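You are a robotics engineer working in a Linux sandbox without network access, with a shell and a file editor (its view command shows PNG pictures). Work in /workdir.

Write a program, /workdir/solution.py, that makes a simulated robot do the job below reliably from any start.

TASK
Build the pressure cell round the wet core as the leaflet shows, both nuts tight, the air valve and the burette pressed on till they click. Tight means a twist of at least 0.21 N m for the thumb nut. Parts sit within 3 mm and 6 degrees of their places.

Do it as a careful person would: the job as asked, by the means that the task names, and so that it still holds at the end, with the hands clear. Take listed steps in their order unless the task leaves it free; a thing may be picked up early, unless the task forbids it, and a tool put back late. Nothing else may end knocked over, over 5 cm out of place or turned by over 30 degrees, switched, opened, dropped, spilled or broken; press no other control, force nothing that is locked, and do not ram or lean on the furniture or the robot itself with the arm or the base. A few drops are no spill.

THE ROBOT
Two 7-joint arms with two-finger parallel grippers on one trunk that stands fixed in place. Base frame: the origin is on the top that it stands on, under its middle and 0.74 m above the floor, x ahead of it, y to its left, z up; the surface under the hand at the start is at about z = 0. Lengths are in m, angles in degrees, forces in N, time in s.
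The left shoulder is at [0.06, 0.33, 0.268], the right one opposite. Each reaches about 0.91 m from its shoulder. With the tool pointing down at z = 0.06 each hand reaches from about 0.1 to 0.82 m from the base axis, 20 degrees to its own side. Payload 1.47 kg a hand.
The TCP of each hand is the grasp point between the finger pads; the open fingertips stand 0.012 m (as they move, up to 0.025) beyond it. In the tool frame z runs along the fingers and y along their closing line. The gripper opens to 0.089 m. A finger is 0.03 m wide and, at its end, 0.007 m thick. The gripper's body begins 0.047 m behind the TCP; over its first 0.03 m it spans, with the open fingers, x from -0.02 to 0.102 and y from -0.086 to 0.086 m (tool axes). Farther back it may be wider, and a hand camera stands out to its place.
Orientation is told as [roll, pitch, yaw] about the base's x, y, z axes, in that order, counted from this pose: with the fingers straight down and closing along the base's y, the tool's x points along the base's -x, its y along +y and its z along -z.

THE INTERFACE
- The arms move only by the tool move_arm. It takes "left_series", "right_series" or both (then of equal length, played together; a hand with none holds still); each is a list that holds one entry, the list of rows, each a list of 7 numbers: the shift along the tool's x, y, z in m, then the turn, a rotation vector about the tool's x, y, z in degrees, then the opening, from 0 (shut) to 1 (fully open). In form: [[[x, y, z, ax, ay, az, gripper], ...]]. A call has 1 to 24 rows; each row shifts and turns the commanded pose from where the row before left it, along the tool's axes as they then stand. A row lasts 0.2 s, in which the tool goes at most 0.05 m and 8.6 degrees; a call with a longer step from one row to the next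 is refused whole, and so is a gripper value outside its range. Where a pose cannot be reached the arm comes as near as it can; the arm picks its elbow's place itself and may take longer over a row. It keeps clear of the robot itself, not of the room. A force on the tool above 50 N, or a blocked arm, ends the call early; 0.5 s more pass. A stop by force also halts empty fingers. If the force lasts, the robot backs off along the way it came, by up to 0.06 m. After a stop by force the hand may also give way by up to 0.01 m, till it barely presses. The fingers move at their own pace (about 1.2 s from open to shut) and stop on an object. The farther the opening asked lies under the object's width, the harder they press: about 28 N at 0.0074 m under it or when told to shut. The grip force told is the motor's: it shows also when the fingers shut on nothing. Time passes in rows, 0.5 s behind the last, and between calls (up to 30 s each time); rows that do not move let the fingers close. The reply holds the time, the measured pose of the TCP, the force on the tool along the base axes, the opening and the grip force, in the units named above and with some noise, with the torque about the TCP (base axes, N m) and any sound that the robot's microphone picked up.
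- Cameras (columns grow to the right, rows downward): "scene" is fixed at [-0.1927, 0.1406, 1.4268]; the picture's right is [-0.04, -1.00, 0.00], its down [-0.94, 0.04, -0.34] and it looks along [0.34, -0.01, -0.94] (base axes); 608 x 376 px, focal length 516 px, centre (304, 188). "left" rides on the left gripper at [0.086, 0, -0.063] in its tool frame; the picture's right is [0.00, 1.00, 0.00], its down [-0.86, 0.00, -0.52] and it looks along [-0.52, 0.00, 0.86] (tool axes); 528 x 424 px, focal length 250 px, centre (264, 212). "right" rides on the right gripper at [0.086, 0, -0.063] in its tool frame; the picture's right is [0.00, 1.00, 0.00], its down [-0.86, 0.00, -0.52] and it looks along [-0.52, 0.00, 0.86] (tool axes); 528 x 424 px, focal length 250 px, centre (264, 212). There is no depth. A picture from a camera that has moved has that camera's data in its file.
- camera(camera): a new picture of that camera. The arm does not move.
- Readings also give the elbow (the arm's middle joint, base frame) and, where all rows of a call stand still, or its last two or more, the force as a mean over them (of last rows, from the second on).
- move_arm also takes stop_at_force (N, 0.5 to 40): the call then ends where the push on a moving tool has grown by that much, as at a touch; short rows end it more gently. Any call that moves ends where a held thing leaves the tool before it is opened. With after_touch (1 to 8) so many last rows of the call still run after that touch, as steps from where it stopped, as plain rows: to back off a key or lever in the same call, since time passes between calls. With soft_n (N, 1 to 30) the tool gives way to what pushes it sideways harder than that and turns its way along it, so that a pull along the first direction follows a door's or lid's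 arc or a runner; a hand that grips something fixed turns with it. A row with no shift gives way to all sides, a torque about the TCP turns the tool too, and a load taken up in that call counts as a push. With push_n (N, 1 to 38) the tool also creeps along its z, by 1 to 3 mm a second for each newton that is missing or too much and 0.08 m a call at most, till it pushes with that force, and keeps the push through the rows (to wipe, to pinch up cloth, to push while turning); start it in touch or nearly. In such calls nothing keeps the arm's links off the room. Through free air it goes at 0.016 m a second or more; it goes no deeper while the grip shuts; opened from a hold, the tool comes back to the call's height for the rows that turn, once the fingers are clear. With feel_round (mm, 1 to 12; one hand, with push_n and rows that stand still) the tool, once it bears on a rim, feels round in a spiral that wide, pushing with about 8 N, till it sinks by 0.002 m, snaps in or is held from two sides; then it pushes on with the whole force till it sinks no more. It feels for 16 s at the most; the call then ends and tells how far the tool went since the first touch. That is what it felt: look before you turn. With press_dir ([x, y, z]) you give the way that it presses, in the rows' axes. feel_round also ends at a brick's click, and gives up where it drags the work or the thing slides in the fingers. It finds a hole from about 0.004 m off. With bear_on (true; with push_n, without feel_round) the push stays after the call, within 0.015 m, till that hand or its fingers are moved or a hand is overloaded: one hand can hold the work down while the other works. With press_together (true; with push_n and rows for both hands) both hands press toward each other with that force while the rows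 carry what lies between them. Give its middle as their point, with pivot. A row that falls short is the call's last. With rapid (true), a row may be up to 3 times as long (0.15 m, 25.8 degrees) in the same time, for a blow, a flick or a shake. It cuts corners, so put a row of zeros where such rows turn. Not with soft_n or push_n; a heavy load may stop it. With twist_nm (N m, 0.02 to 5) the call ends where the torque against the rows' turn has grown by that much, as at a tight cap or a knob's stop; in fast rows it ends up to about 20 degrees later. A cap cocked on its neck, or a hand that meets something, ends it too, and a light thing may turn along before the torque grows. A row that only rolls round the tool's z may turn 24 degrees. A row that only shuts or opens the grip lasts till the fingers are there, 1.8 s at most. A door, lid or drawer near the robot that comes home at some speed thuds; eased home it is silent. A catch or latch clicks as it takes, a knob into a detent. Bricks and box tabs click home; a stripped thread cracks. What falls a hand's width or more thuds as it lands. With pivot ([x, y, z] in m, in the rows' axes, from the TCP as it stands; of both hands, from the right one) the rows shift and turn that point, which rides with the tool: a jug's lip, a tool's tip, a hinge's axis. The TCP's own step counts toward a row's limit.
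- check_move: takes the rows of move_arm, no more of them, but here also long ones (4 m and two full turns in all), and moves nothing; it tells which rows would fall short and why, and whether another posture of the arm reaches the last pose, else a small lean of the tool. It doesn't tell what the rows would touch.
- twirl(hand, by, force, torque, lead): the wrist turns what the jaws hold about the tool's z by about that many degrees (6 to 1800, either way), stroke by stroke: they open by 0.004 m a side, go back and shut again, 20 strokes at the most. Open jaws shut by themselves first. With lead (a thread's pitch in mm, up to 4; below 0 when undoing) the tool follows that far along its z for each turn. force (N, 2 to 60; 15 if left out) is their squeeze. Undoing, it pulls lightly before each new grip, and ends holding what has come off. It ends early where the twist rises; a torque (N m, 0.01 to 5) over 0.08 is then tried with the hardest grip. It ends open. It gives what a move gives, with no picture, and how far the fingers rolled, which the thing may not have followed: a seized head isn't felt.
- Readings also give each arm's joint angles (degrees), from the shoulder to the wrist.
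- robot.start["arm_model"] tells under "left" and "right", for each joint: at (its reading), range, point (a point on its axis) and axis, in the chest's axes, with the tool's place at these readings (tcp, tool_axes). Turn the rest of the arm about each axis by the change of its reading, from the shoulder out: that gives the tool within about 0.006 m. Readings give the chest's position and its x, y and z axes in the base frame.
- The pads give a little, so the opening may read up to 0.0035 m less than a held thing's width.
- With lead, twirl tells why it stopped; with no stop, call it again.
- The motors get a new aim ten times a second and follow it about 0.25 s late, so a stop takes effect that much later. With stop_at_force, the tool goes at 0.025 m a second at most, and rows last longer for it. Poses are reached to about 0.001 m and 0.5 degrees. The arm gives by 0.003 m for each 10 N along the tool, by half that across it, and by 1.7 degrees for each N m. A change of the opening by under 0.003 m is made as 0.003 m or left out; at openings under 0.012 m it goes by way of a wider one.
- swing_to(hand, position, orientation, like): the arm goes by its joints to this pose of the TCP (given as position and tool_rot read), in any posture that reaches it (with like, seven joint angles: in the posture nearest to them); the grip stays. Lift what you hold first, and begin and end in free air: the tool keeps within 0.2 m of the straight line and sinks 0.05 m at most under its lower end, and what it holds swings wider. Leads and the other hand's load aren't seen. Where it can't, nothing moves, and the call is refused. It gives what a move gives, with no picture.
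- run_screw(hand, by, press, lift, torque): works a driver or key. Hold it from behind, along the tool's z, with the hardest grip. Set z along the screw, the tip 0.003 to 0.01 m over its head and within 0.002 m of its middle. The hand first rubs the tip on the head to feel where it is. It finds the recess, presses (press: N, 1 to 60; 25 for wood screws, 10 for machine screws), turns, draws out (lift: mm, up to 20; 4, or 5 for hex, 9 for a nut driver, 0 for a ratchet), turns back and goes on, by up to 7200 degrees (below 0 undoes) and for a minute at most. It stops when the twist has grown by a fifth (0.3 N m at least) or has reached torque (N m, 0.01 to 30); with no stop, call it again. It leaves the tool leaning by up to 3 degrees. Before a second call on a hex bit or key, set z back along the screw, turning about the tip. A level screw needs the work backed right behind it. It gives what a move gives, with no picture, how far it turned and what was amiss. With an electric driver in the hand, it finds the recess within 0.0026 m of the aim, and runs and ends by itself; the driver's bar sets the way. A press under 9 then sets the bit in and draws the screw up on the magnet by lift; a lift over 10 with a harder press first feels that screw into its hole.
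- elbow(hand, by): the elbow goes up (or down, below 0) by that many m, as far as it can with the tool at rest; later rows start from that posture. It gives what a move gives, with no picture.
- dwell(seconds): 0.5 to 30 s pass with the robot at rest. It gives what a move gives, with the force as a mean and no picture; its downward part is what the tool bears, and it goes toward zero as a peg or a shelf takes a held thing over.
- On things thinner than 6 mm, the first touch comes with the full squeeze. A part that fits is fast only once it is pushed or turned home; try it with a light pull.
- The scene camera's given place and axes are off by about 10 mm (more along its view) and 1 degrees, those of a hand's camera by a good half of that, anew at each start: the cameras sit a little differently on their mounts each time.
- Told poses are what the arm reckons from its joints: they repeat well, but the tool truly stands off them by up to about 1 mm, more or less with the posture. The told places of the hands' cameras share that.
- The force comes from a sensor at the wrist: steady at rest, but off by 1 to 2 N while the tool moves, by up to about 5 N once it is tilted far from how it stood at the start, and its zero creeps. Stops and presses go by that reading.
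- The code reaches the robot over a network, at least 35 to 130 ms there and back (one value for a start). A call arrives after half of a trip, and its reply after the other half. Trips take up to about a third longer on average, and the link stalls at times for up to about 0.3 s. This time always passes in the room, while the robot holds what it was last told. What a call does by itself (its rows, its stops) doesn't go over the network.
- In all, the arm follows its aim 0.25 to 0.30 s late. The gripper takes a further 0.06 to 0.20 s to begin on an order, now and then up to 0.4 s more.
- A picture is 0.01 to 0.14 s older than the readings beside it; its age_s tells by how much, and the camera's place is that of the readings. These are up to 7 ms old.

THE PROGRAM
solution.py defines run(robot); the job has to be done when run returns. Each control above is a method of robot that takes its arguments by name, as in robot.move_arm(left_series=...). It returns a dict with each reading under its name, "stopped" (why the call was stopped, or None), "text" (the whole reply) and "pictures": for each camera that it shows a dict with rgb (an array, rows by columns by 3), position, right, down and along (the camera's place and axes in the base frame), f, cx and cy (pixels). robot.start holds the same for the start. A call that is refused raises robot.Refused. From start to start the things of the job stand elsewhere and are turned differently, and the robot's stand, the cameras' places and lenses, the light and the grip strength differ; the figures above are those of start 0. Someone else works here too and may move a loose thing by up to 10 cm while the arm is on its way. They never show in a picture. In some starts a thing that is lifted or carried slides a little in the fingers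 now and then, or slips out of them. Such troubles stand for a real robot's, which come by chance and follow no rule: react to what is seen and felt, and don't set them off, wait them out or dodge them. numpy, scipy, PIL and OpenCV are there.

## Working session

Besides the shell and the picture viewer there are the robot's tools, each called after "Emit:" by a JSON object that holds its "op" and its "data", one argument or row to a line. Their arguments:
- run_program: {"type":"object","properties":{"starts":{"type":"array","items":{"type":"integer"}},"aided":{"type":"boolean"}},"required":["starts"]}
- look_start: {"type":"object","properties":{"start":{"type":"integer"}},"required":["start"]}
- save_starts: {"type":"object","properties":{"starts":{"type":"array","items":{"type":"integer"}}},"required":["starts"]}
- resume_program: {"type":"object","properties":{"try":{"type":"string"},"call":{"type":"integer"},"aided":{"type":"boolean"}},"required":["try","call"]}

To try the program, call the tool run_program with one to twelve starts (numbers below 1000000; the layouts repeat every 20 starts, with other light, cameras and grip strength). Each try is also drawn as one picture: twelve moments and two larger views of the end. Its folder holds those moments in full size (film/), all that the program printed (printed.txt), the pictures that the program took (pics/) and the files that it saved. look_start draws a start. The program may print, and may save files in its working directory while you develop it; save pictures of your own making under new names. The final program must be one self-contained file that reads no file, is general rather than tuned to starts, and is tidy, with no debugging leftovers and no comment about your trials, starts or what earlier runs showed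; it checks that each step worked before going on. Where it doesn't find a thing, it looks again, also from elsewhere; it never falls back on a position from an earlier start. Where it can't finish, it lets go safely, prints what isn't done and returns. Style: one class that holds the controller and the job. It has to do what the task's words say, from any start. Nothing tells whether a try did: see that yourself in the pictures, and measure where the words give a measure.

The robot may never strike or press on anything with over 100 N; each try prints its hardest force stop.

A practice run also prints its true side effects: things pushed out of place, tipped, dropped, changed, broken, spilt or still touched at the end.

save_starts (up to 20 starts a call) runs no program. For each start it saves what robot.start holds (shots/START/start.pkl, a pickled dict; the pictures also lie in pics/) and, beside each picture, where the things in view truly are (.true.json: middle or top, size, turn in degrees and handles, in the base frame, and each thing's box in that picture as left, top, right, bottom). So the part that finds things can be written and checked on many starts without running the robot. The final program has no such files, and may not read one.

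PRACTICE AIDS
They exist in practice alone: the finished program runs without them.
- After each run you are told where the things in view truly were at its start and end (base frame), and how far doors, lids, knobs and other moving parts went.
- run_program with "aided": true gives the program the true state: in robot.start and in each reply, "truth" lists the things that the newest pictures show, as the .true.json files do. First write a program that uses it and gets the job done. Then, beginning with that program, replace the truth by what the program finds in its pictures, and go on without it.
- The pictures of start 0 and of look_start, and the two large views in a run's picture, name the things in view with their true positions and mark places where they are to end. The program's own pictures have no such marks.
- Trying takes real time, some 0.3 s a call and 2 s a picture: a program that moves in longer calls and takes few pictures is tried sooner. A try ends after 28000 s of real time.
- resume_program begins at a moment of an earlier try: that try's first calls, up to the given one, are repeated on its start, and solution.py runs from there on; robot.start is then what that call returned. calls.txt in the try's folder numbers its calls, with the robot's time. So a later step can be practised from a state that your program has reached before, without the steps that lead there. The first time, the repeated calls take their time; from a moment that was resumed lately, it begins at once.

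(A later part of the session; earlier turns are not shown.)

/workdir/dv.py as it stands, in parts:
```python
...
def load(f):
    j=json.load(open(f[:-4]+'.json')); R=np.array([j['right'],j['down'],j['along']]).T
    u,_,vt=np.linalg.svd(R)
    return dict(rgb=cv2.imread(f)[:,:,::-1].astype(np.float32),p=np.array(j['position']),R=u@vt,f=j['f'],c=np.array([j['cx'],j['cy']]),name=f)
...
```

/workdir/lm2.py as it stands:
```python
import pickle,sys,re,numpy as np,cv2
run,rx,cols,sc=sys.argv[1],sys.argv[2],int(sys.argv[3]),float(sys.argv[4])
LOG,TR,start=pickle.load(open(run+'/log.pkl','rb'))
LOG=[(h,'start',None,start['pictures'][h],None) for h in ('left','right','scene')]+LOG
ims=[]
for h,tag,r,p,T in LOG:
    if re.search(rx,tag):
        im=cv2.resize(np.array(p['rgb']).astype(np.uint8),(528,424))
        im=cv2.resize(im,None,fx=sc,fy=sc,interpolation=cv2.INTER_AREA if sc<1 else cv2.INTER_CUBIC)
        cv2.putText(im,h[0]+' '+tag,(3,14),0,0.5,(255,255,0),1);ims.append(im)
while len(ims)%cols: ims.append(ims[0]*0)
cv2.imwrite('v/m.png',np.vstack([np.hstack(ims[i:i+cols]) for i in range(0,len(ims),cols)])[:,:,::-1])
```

View /workdir/v/m1.png

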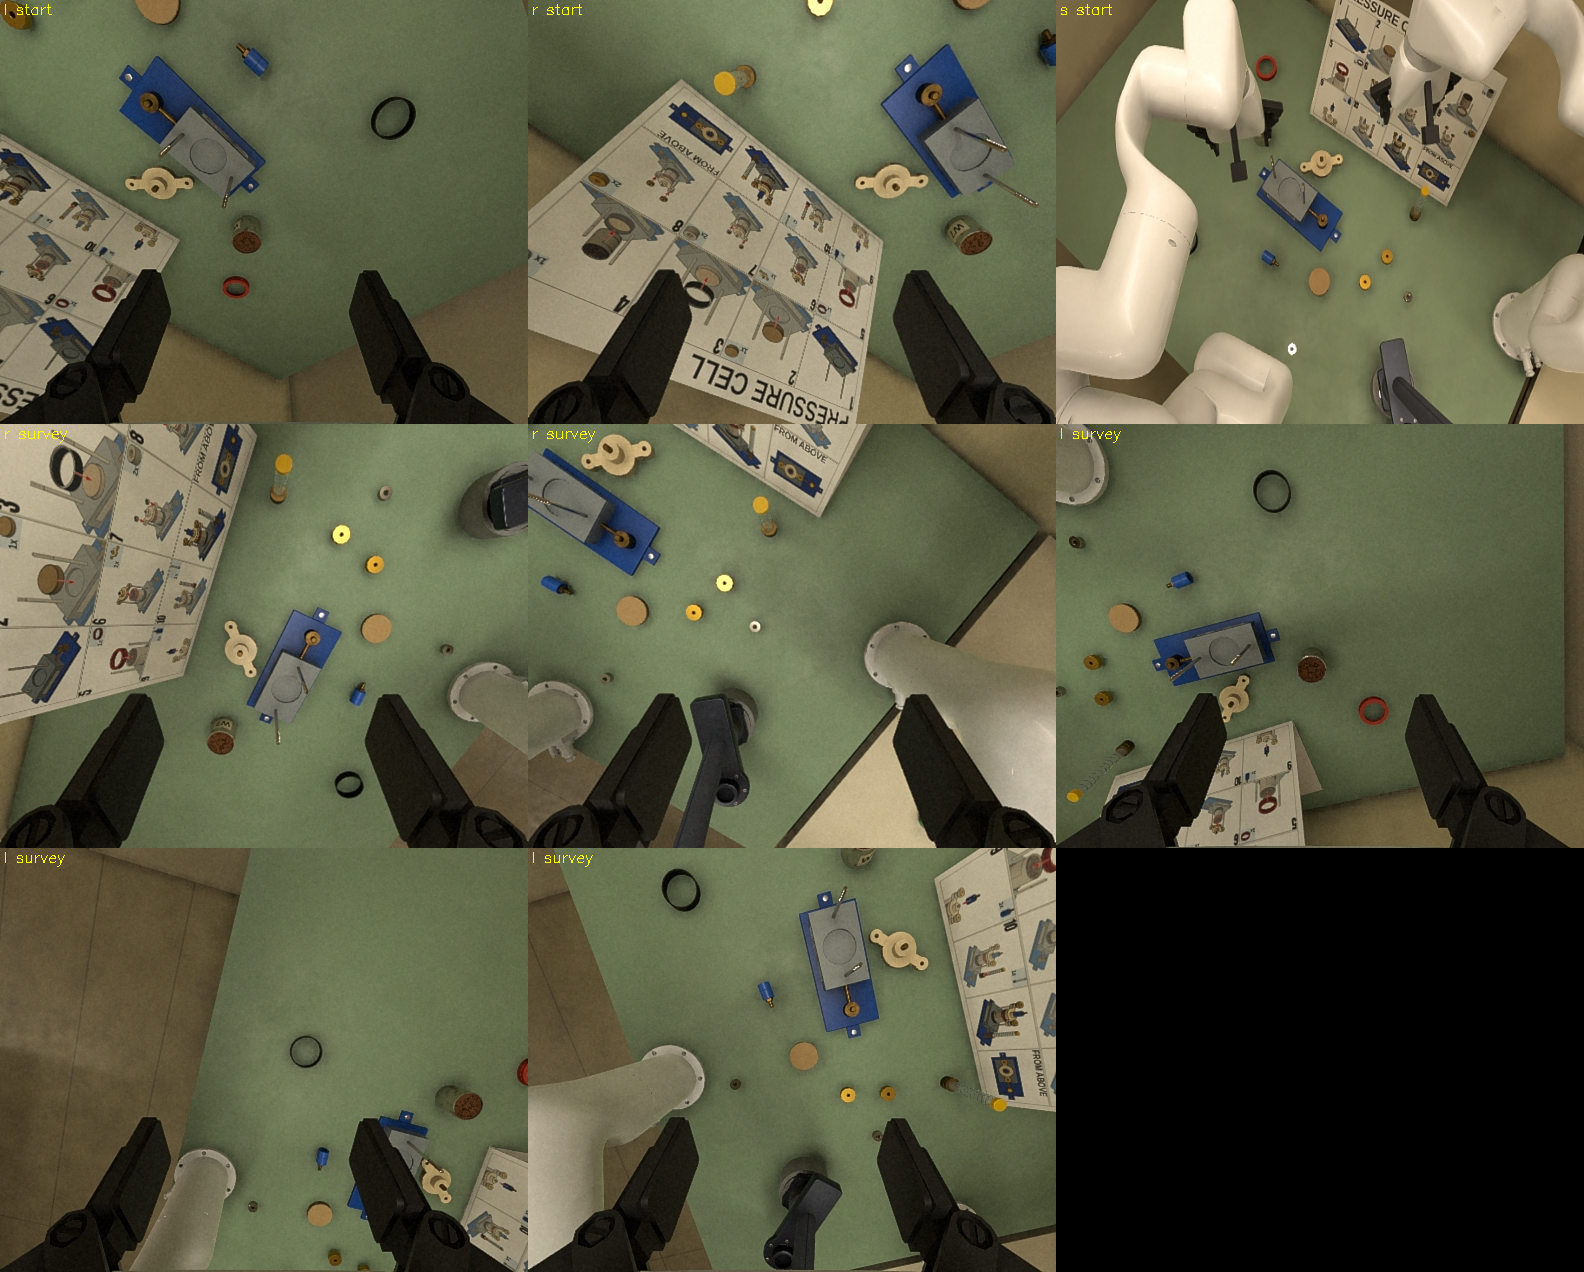

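View /workdir/v/m2.png

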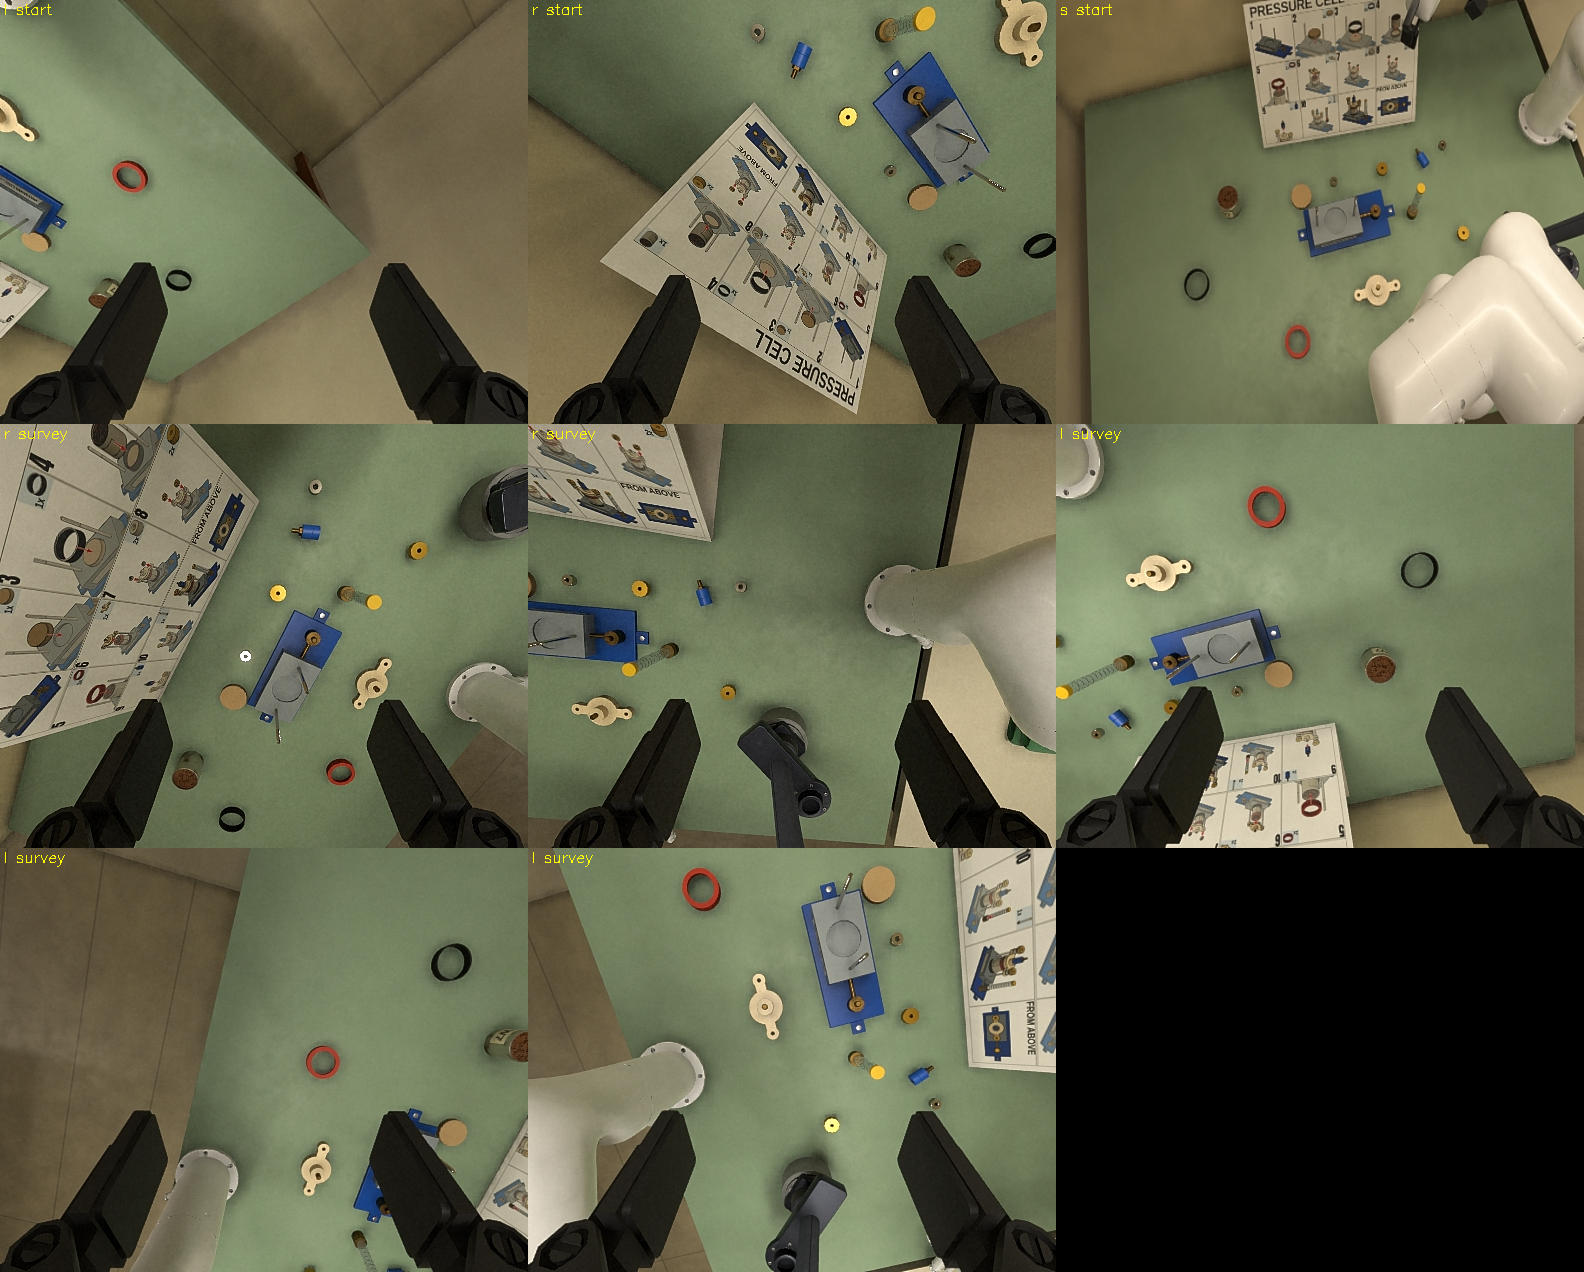

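```bash
cd /workdir; for s in 41 42 44 45 46 47 48 49; do python lm2.py runs/017_start$s 'survey' 5 0.6; cp v/m.png v/s$s.png; done; python -c "
import cv2,numpy as np
cv2.imwrite('v/m1.png',np.vstack([cv2.imread(f'v/s{s}.png') for s in (41,42,44,45)]))
cv2.imwrite('v/m2.png',np.vstack([cv2.imread(f'v/s{s}.png') for s in (46,47,48,49)]))"
```

```text
(no output)
```

View /workdir/v/m1.png

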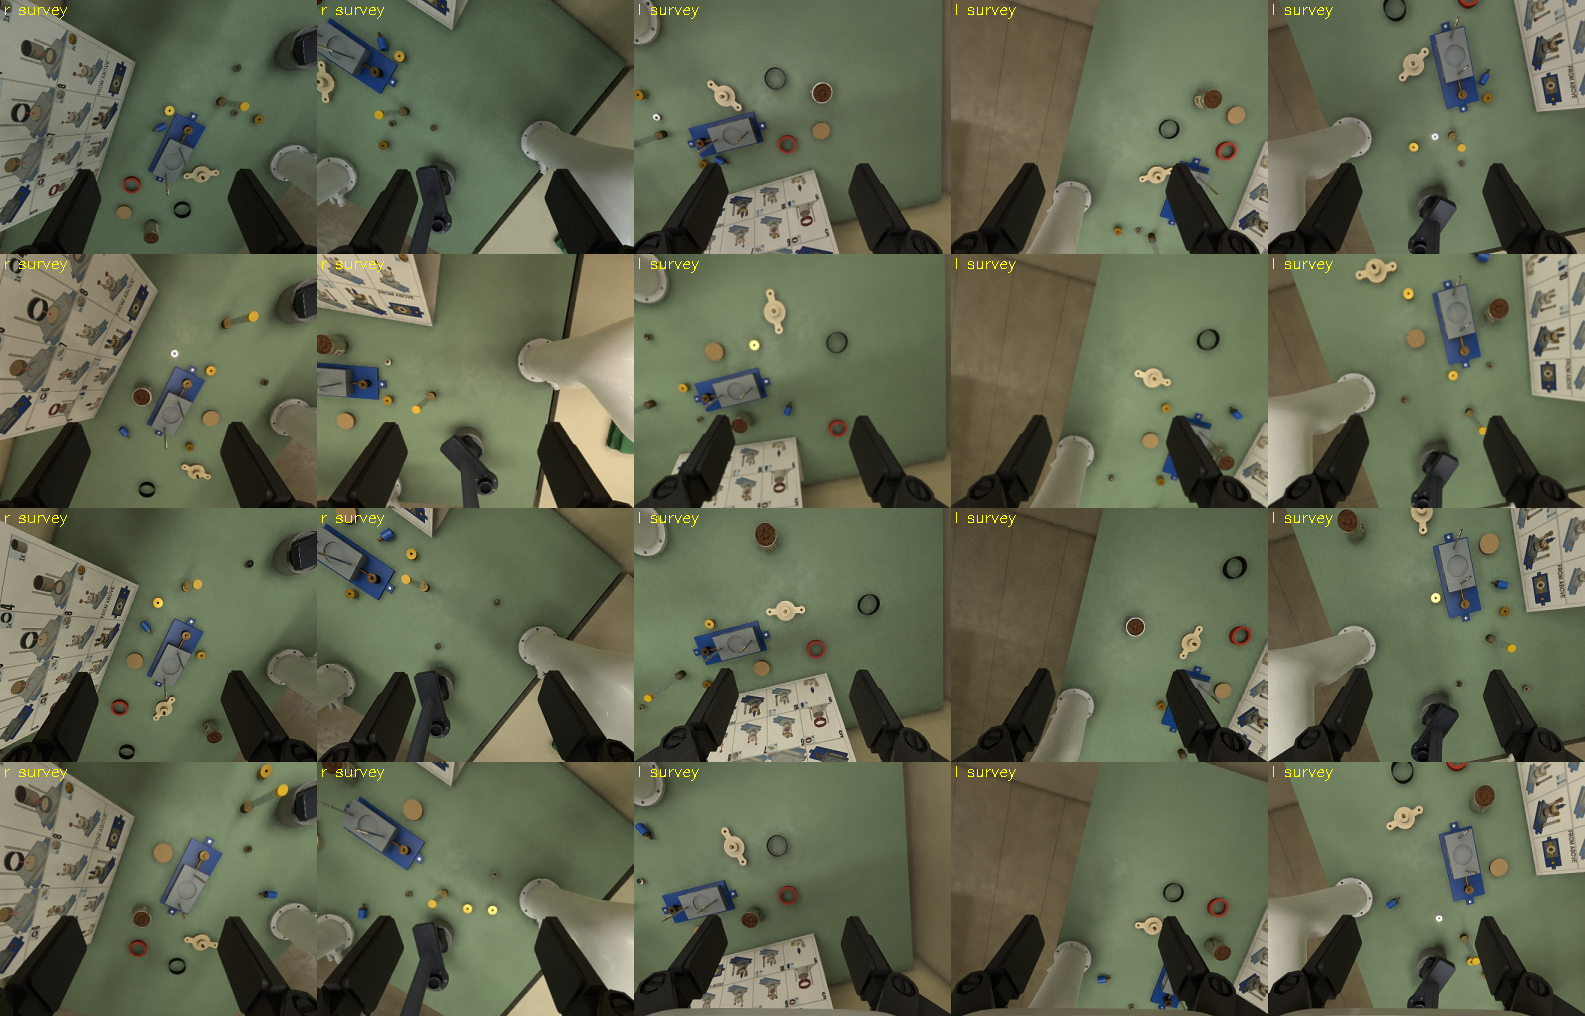

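View /workdir/v/m2.png

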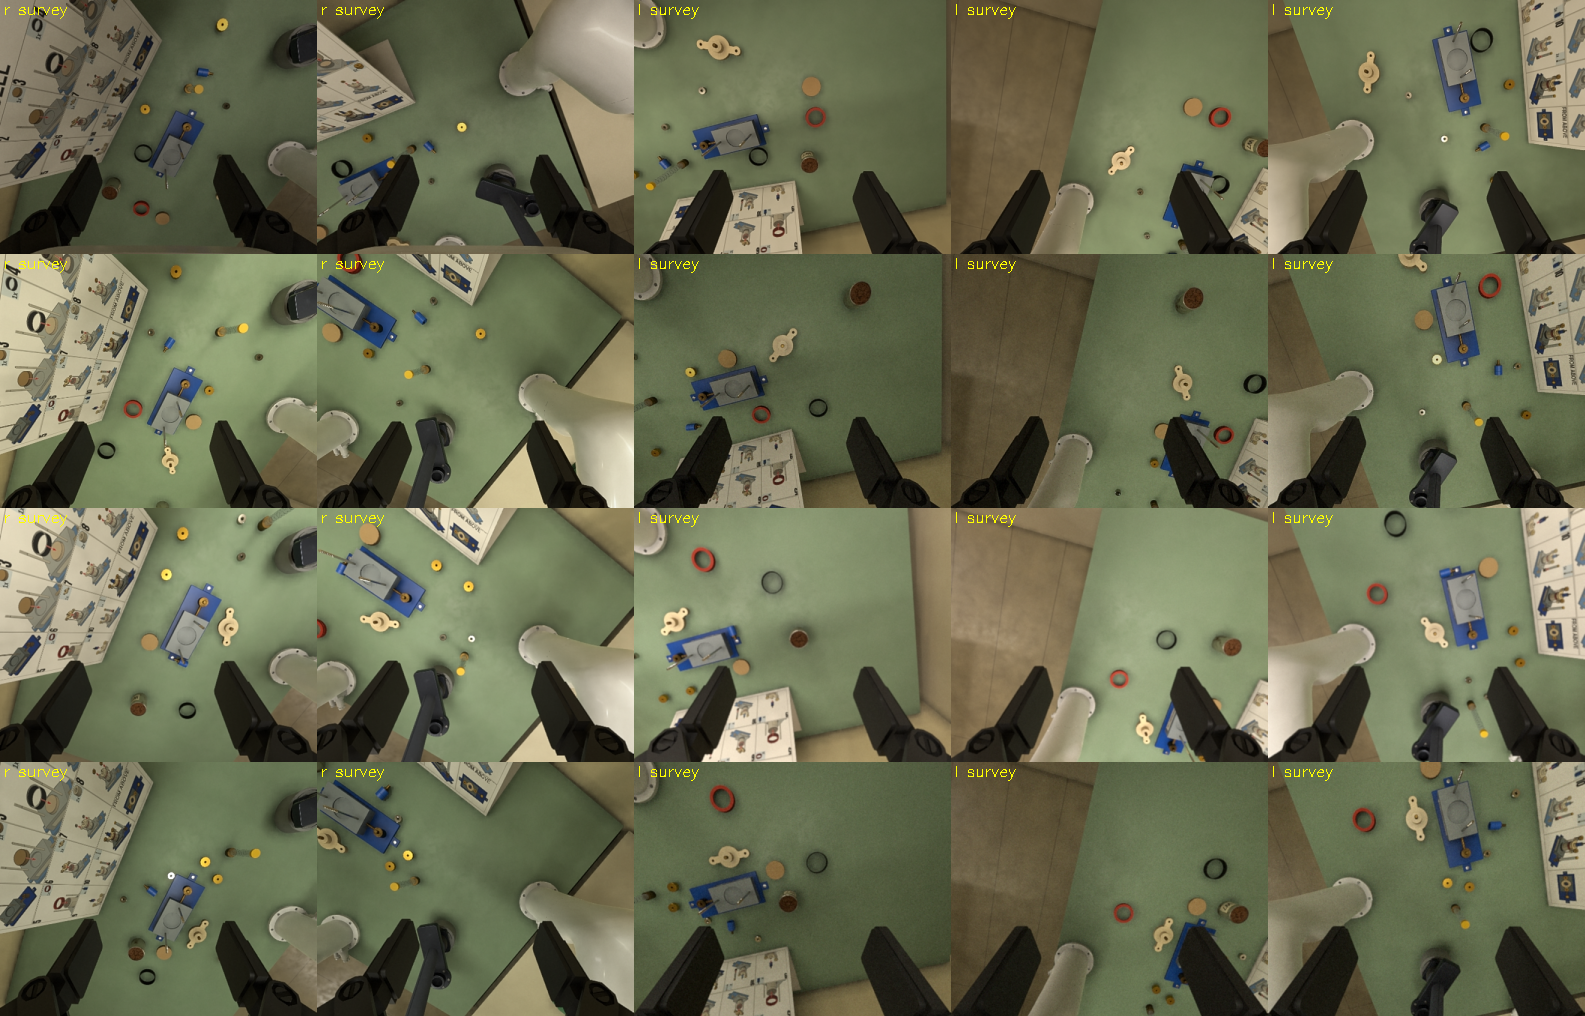

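```bash
cd /workdir; python lm2.py runs/017_start49 'cal|look' 4 0.75; cp v/m.png v/m1.png;python lm2.py runs/017_start48 'cal|look' 4 0.75; cp v/m.png v/m2.png
```

```text
(no output)
```

View /workdir/v/m1.png

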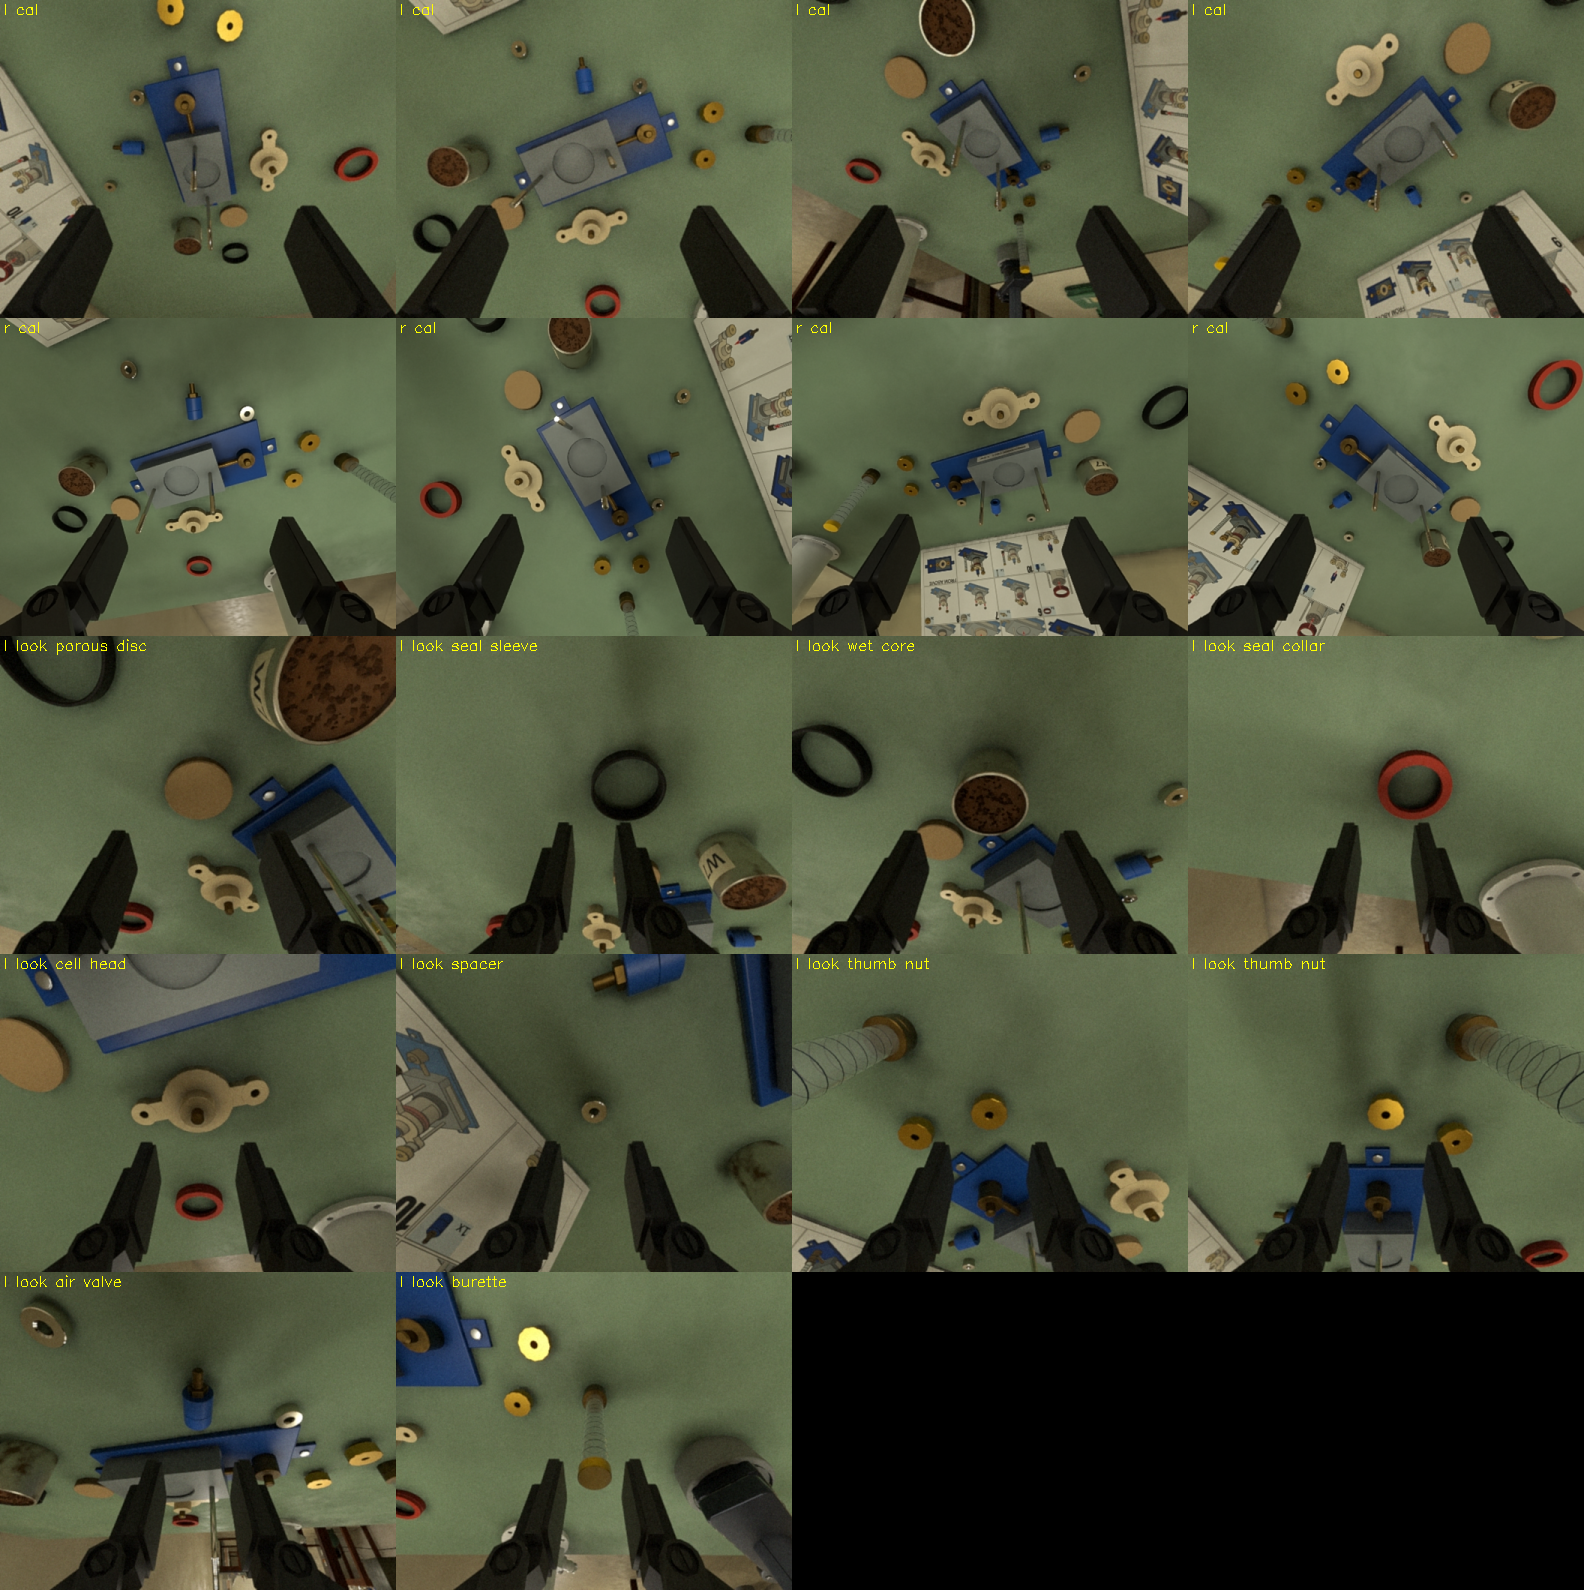

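View /workdir/v/m2.png

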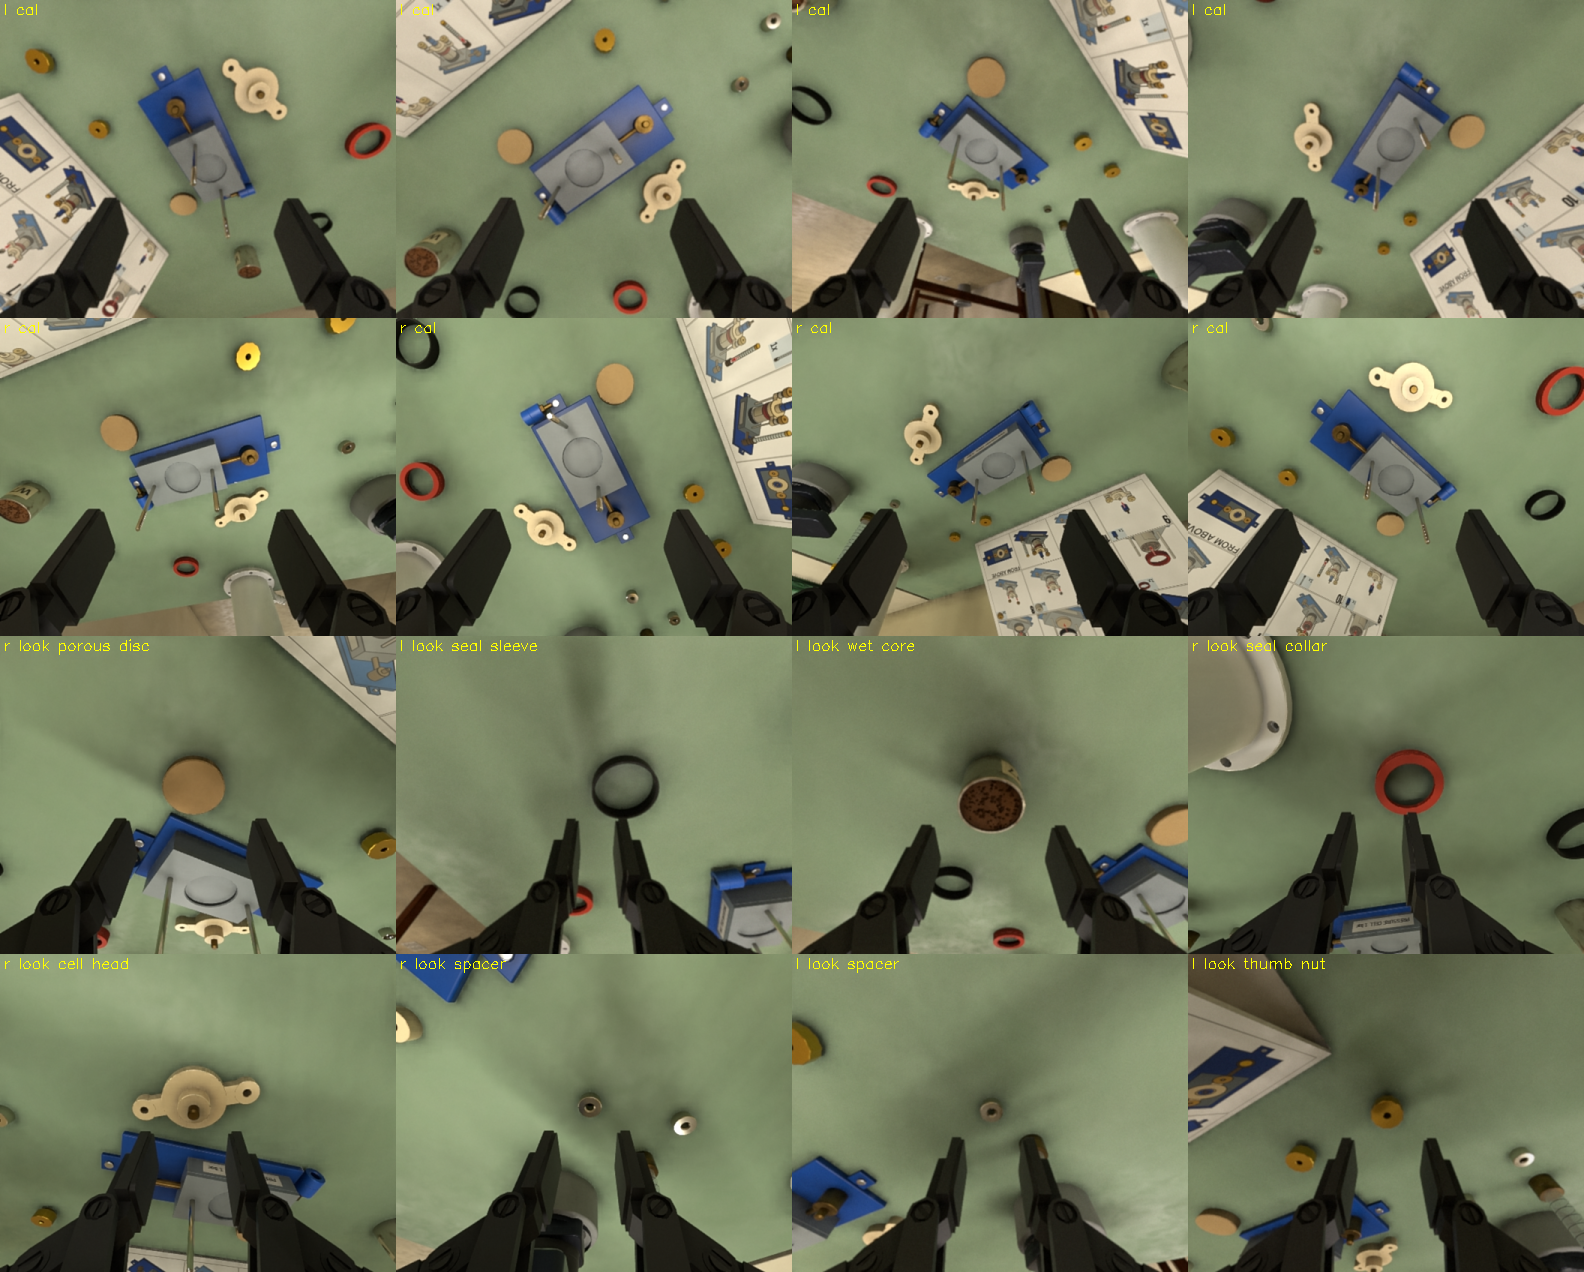

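```bash
cd /workdir/src; python - <<'E'
import json,glob,numpy as np
for s in range(20):
    T={}
    for f in glob.glob(f'../shots/{s}/pics/*.true.json'):
        for t in json.load(open(f))['things']: T[(t['name'],tuple(t['centre']))]=t
    L=[t for t in T.values() if t['name']=='leaflet']
    if not L: print(s,'no leaflet');continue
    L=L[0];y=np.radians(L['yaw']);n=np.array([-np.sin(y),np.cos(y)])
    P=np.array([t['centre'][:2] for t in T.values() if t['name']!='leaflet'])
    print(s,L['centre'][:2],L['yaw'],'wall>',round(n@L['centre'][:2]+0.11,3),len(P),P.min(0),P.max(0),{t['name']:t['tilt'] for t in T.values() if t['tilt'] and t['name']!='air valve'},[ (t['centre'],t['tilt'],t['yaw']) for t in T.values() if t['name']=='air valve'])
E
python - <<'E'
import pickle,numpy as np,cv2
for s in range(40,50):
    LOG,TR,start=pickle.load(open(f'/workdir/runs/017_start{s}/log.pkl','rb'))
    for hh in ('left','right'):
        out=[]
        for h,tag,r,p,T in LOG:
            if h!=hh or tag not in('survey','cal'): continue
            im=cv2.GaussianBlur(p['rgb'].astype(np.float32),(0,0),1);L=np.log(im+6);a=L[...,0]-L[...,1];b=L[...,2]-L[...,1]
            m=(a<-0.02)&(b<-0.1)&(im[...,1]>40)
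            out.append([m.mean(),np.median(im[...,1][m]),np.median(a[m]),np.median(b[m]),*np.percentile(a[m]-np.median(a[m]),[2,98]),*np.percentile(b[m]-np.median(b[m]),[2,98])])
        out=np.array(out);print(s,hh[0],np.round(out.mean(0),3),np.round(out[:,1:4].std(0),3))
E
```

```text
0 [0.532, -0.123] -130.0 wall> 0.597 11 [ 0.109 -0.134] [0.727 0.457] {} [([0.285, 0.247, 0.011], 90, -129.0)]
1 [0.626, -0.027] -131.0 wall> 0.6 11 [ 0.132 -0.012] [0.638 0.414] {} [([0.418, 0.074, 0.011], 90, 4.0)]
2 [0.557, -0.091] -139.0 wall> 0.544 11 [ 0.117 -0.015] [0.758 0.45 ] {} [([0.578, 0.203, 0.011], 90, 104.0)]
3 [0.574, -0.074] -139.0 wall> 0.542 11 [ 0.129 -0.127] [0.666 0.466] {} [([0.297, -0.069, 0.011], 90, -25.0)]
4 [0.634, 0.01] -134.0 wall> 0.559 11 [ 0.115 -0.222] [0.693 0.478] {} [([0.44, 0.049, 0.011], 90, 108.0)]
5 [0.625, -0.035] -133.0 wall> 0.591 11 [ 0.053 -0.205] [0.555 0.37 ] {} [([0.116, 0.212, 0.011], 90, -23.0)]
6 [0.55, -0.08] -139.0 wall> 0.531 11 [ 0.171 -0.123] [0.642 0.419] {} [([0.242, -0.024, 0.011], 90, 152.0)]
7 [0.564, -0.085] -133.0 wall> 0.58 11 [ 0.108 -0.183] [0.673 0.566] {} [([0.349, -0.018, 0.011], 90, 36.0)]
8 [0.541, -0.107] -136.0 wall> 0.563 11 [ 0.066 -0.147] [0.562 0.379] {} [([0.385, 0.191, 0.011], 90, -45.0)]
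9 [0.554, -0.123] -136.0 wall> 0.583 11 [0.188 0.042] [0.572 0.392] {} [([0.447, 0.068, 0.011], 90, -58.0)]
10 [0.517, -0.127] -134.0 wall> 0.57 11 [ 0.216 -0.032] [0.793 0.35 ] {} [([0.476, 0.047, 0.011], 90, -102.0)]
11 [0.645, -0.014] -140.0 wall> 0.535 11 [ 0.108 -0.12 ] [0.651 0.35 ] {} [([0.299, -0.12, 0.011], 90, 145.0)]
12 [0.531, -0.122] -129.0 wall> 0.599 11 [ 0.184 -0.116] [0.67  0.433] {} [([0.184, -0.116, 0.011], 90, -172.0)]
13 [0.621, 0.013] -141.0 wall> 0.491 10 [ 0.125 -0.127] [0.613 0.518] {} [([0.368, -0.127, 0.011], 90, -155.0)]
14 [0.503, 0.019] -95.0 wall> 0.609 11 [ 0.012 -0.268] [0.351 0.448] {} [([0.012, -0.208, 0.011], 90, 89.0)]
15 [0.536, -0.086] -133.0 wall> 0.561 11 [ 0.144 -0.055] [0.681 0.43 ] {} [([0.468, 0.051, 0.011], 90, -177.0)]
16 [0.521, 0.003] -87.0 wall> 0.63 11 [ 0.02  -0.173] [0.365 0.516] {} [([0.277, 0.109, 0.011], 89, 7.0)]
17 [0.525, -0.07] -135.0 wall> 0.531 11 [ 0.002 -0.276] [0.559 0.463] {} [([0.275, -0.051, 0.011], 90, 109.0)]
18 [0.527, -0.03] -143.0 wall> 0.451 11 [ 0.075 -0.213] [0.604 0.414] {} [([0.431, 0.179, 0.011], 90, -148.0)]
19 [0.61, -0.026] -133.0 wall> 0.574 11 [ 0.147 -0.147] [0.646 0.428] {} [([0.408, 0.037, 0.011], 90, -164.0)]
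40 l [ 6.12000e-01  1.13111e+02 -8.70000e-02 -3.29000e-01 -1.90000e-02
  3.00000e-02 -3.90000e-02  4.20000e-02] [7.293e+00 2.000e-03 3.000e-03]
40 r [ 5.99000e-01  1.16499e+02 -8.70000e-02 -3.08000e-01 -1.90000e-02
  3.10000e-02 -4.20000e-02  4.20000e-02] [2.248e+00 2.000e-03 2.000e-03]
41 l [ 6.05000e-01  1.15637e+02 -1.12000e-01 -2.47000e-01 -1.30000e-02
  3.50000e-02 -3.30000e-02  4.20000e-02] [6.112e+00 3.000e-03 4.000e-03]
41 r [ 6.42000e-01  1.01717e+02 -1.69000e-01 -2.38000e-01 -1.80000e-02
  1.32000e-01 -5.10000e-02  1.07000e-01] [2.489e+00 2.000e-03 3.000e-03]
42 l [ 6.20000e-01  1.21662e+02 -1.17000e-01 -2.92000e-01 -1.40000e-02
  4.80000e-02 -3.50000e-02  4.50000e-02] [4.155e+00 2.000e-03 3.000e-03]
42 r [ 6.05000e-01  1.19092e+02 -8.20000e-02 -3.03000e-01 -1.50000e-02
  2.80000e-02 -4.20000e-02  3.80000e-02] [5.04e+00 1.00e-03 2.00e-03]
43 l [ 6.07000e-01  1.34235e+02 -1.04000e-01 -2.73000e-01 -1.40000e-02
  3.30000e-02 -3.00000e-02  3.50000e-02] [3.034e+00 2.000e-03 3.000e-03]
43 r [ 6.00000e-01  1.11012e+02 -9.80000e-02 -2.97000e-01 -1.80000e-02
  3.70000e-02 -4.30000e-02  4.00000e-02] [4.539e+00 2.000e-03 2.000e-03]
44 l [ 6.00000e-01  1.18959e+02 -1.24000e-01 -2.73000e-01 -1.80000e-02
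  5.10000e-02 -3.70000e-02  4.80000e-02] [3.643e+00 2.000e-03 2.000e-03]
44 r [ 6.11000e-01  1.11001e+02 -1.23000e-01 -2.86000e-01 -1.50000e-02
  5.10000e-02 -5.00000e-02  5.10000e-02] [4.471e+00 1.000e-03 2.000e-03]
45 l [ 5.95000e-01  1.23663e+02 -1.13000e-01 -2.71000e-01 -1.30000e-02
  5.80000e-02 -3.30000e-02  5.20000e-02] [8.084e+00 2.000e-03 4.000e-03]
45 r [ 6.18000e-01  1.12247e+02 -1.16000e-01 -2.86000e-01 -1.50000e-02
  6.10000e-02 -5.00000e-02  5.20000e-02] [5.033e+00 2.000e-03 2.000e-03]
46 l [ 6.05000e-01  1.16184e+02 -6.80000e-02 -3.20000e-01 -1.30000e-02
  2.10000e-02 -3.10000e-02  3.70000e-02] [6.709e+00 2.000e-03 4.000e-03]
46 r [ 5.580e-01  9.021e+01 -8.200e-02 -2.950e-01 -1.500e-02  3.100e-02
 -4.200e-02  4.000e-02] [6.914e+00 2.000e-03 3.000e-03]
47 l [ 6.0700e-01  1.0908e+02 -9.8000e-02 -3.3600e-01 -2.1000e-02  3.4000e-02
 -3.9000e-02  4.9000e-02] [6.811e+00 2.000e-03 5.000e-03]
47 r [ 6.11000e-01  1.31048e+02 -1.06000e-01 -3.32000e-01 -1.50000e-02
  5.70000e-02 -4.00000e-02  1.01000e-01] [5.868e+00 2.000e-03 4.000e-03]
48 l [ 5.79000e-01  1.42735e+02 -8.20000e-02 -2.67000e-01 -1.40000e-02
  2.80000e-02 -3.50000e-02  4.00000e-02] [4.805e+00 2.000e-03 5.000e-03]
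48 r [ 5.84000e-01  1.41279e+02 -1.00000e-01 -2.86000e-01 -1.40000e-02
  3.80000e-02 -4.20000e-02  4.30000e-02] [5.103e+00 2.000e-03 2.000e-03]
49 l [ 6.26000e-01  1.03926e+02 -1.04000e-01 -3.32000e-01 -2.20000e-02
  4.60000e-02 -4.30000e-02  5.90000e-02] [5.633e+00 2.000e-03 3.000e-03]
49 r [ 6.36000e-01  1.04735e+02 -1.23000e-01 -3.20000e-01 -1.50000e-02
  9.10000e-02 -4.70000e-02  2.00000e-01] [4.928e+00 2.000e-03 3.000e-03]
```

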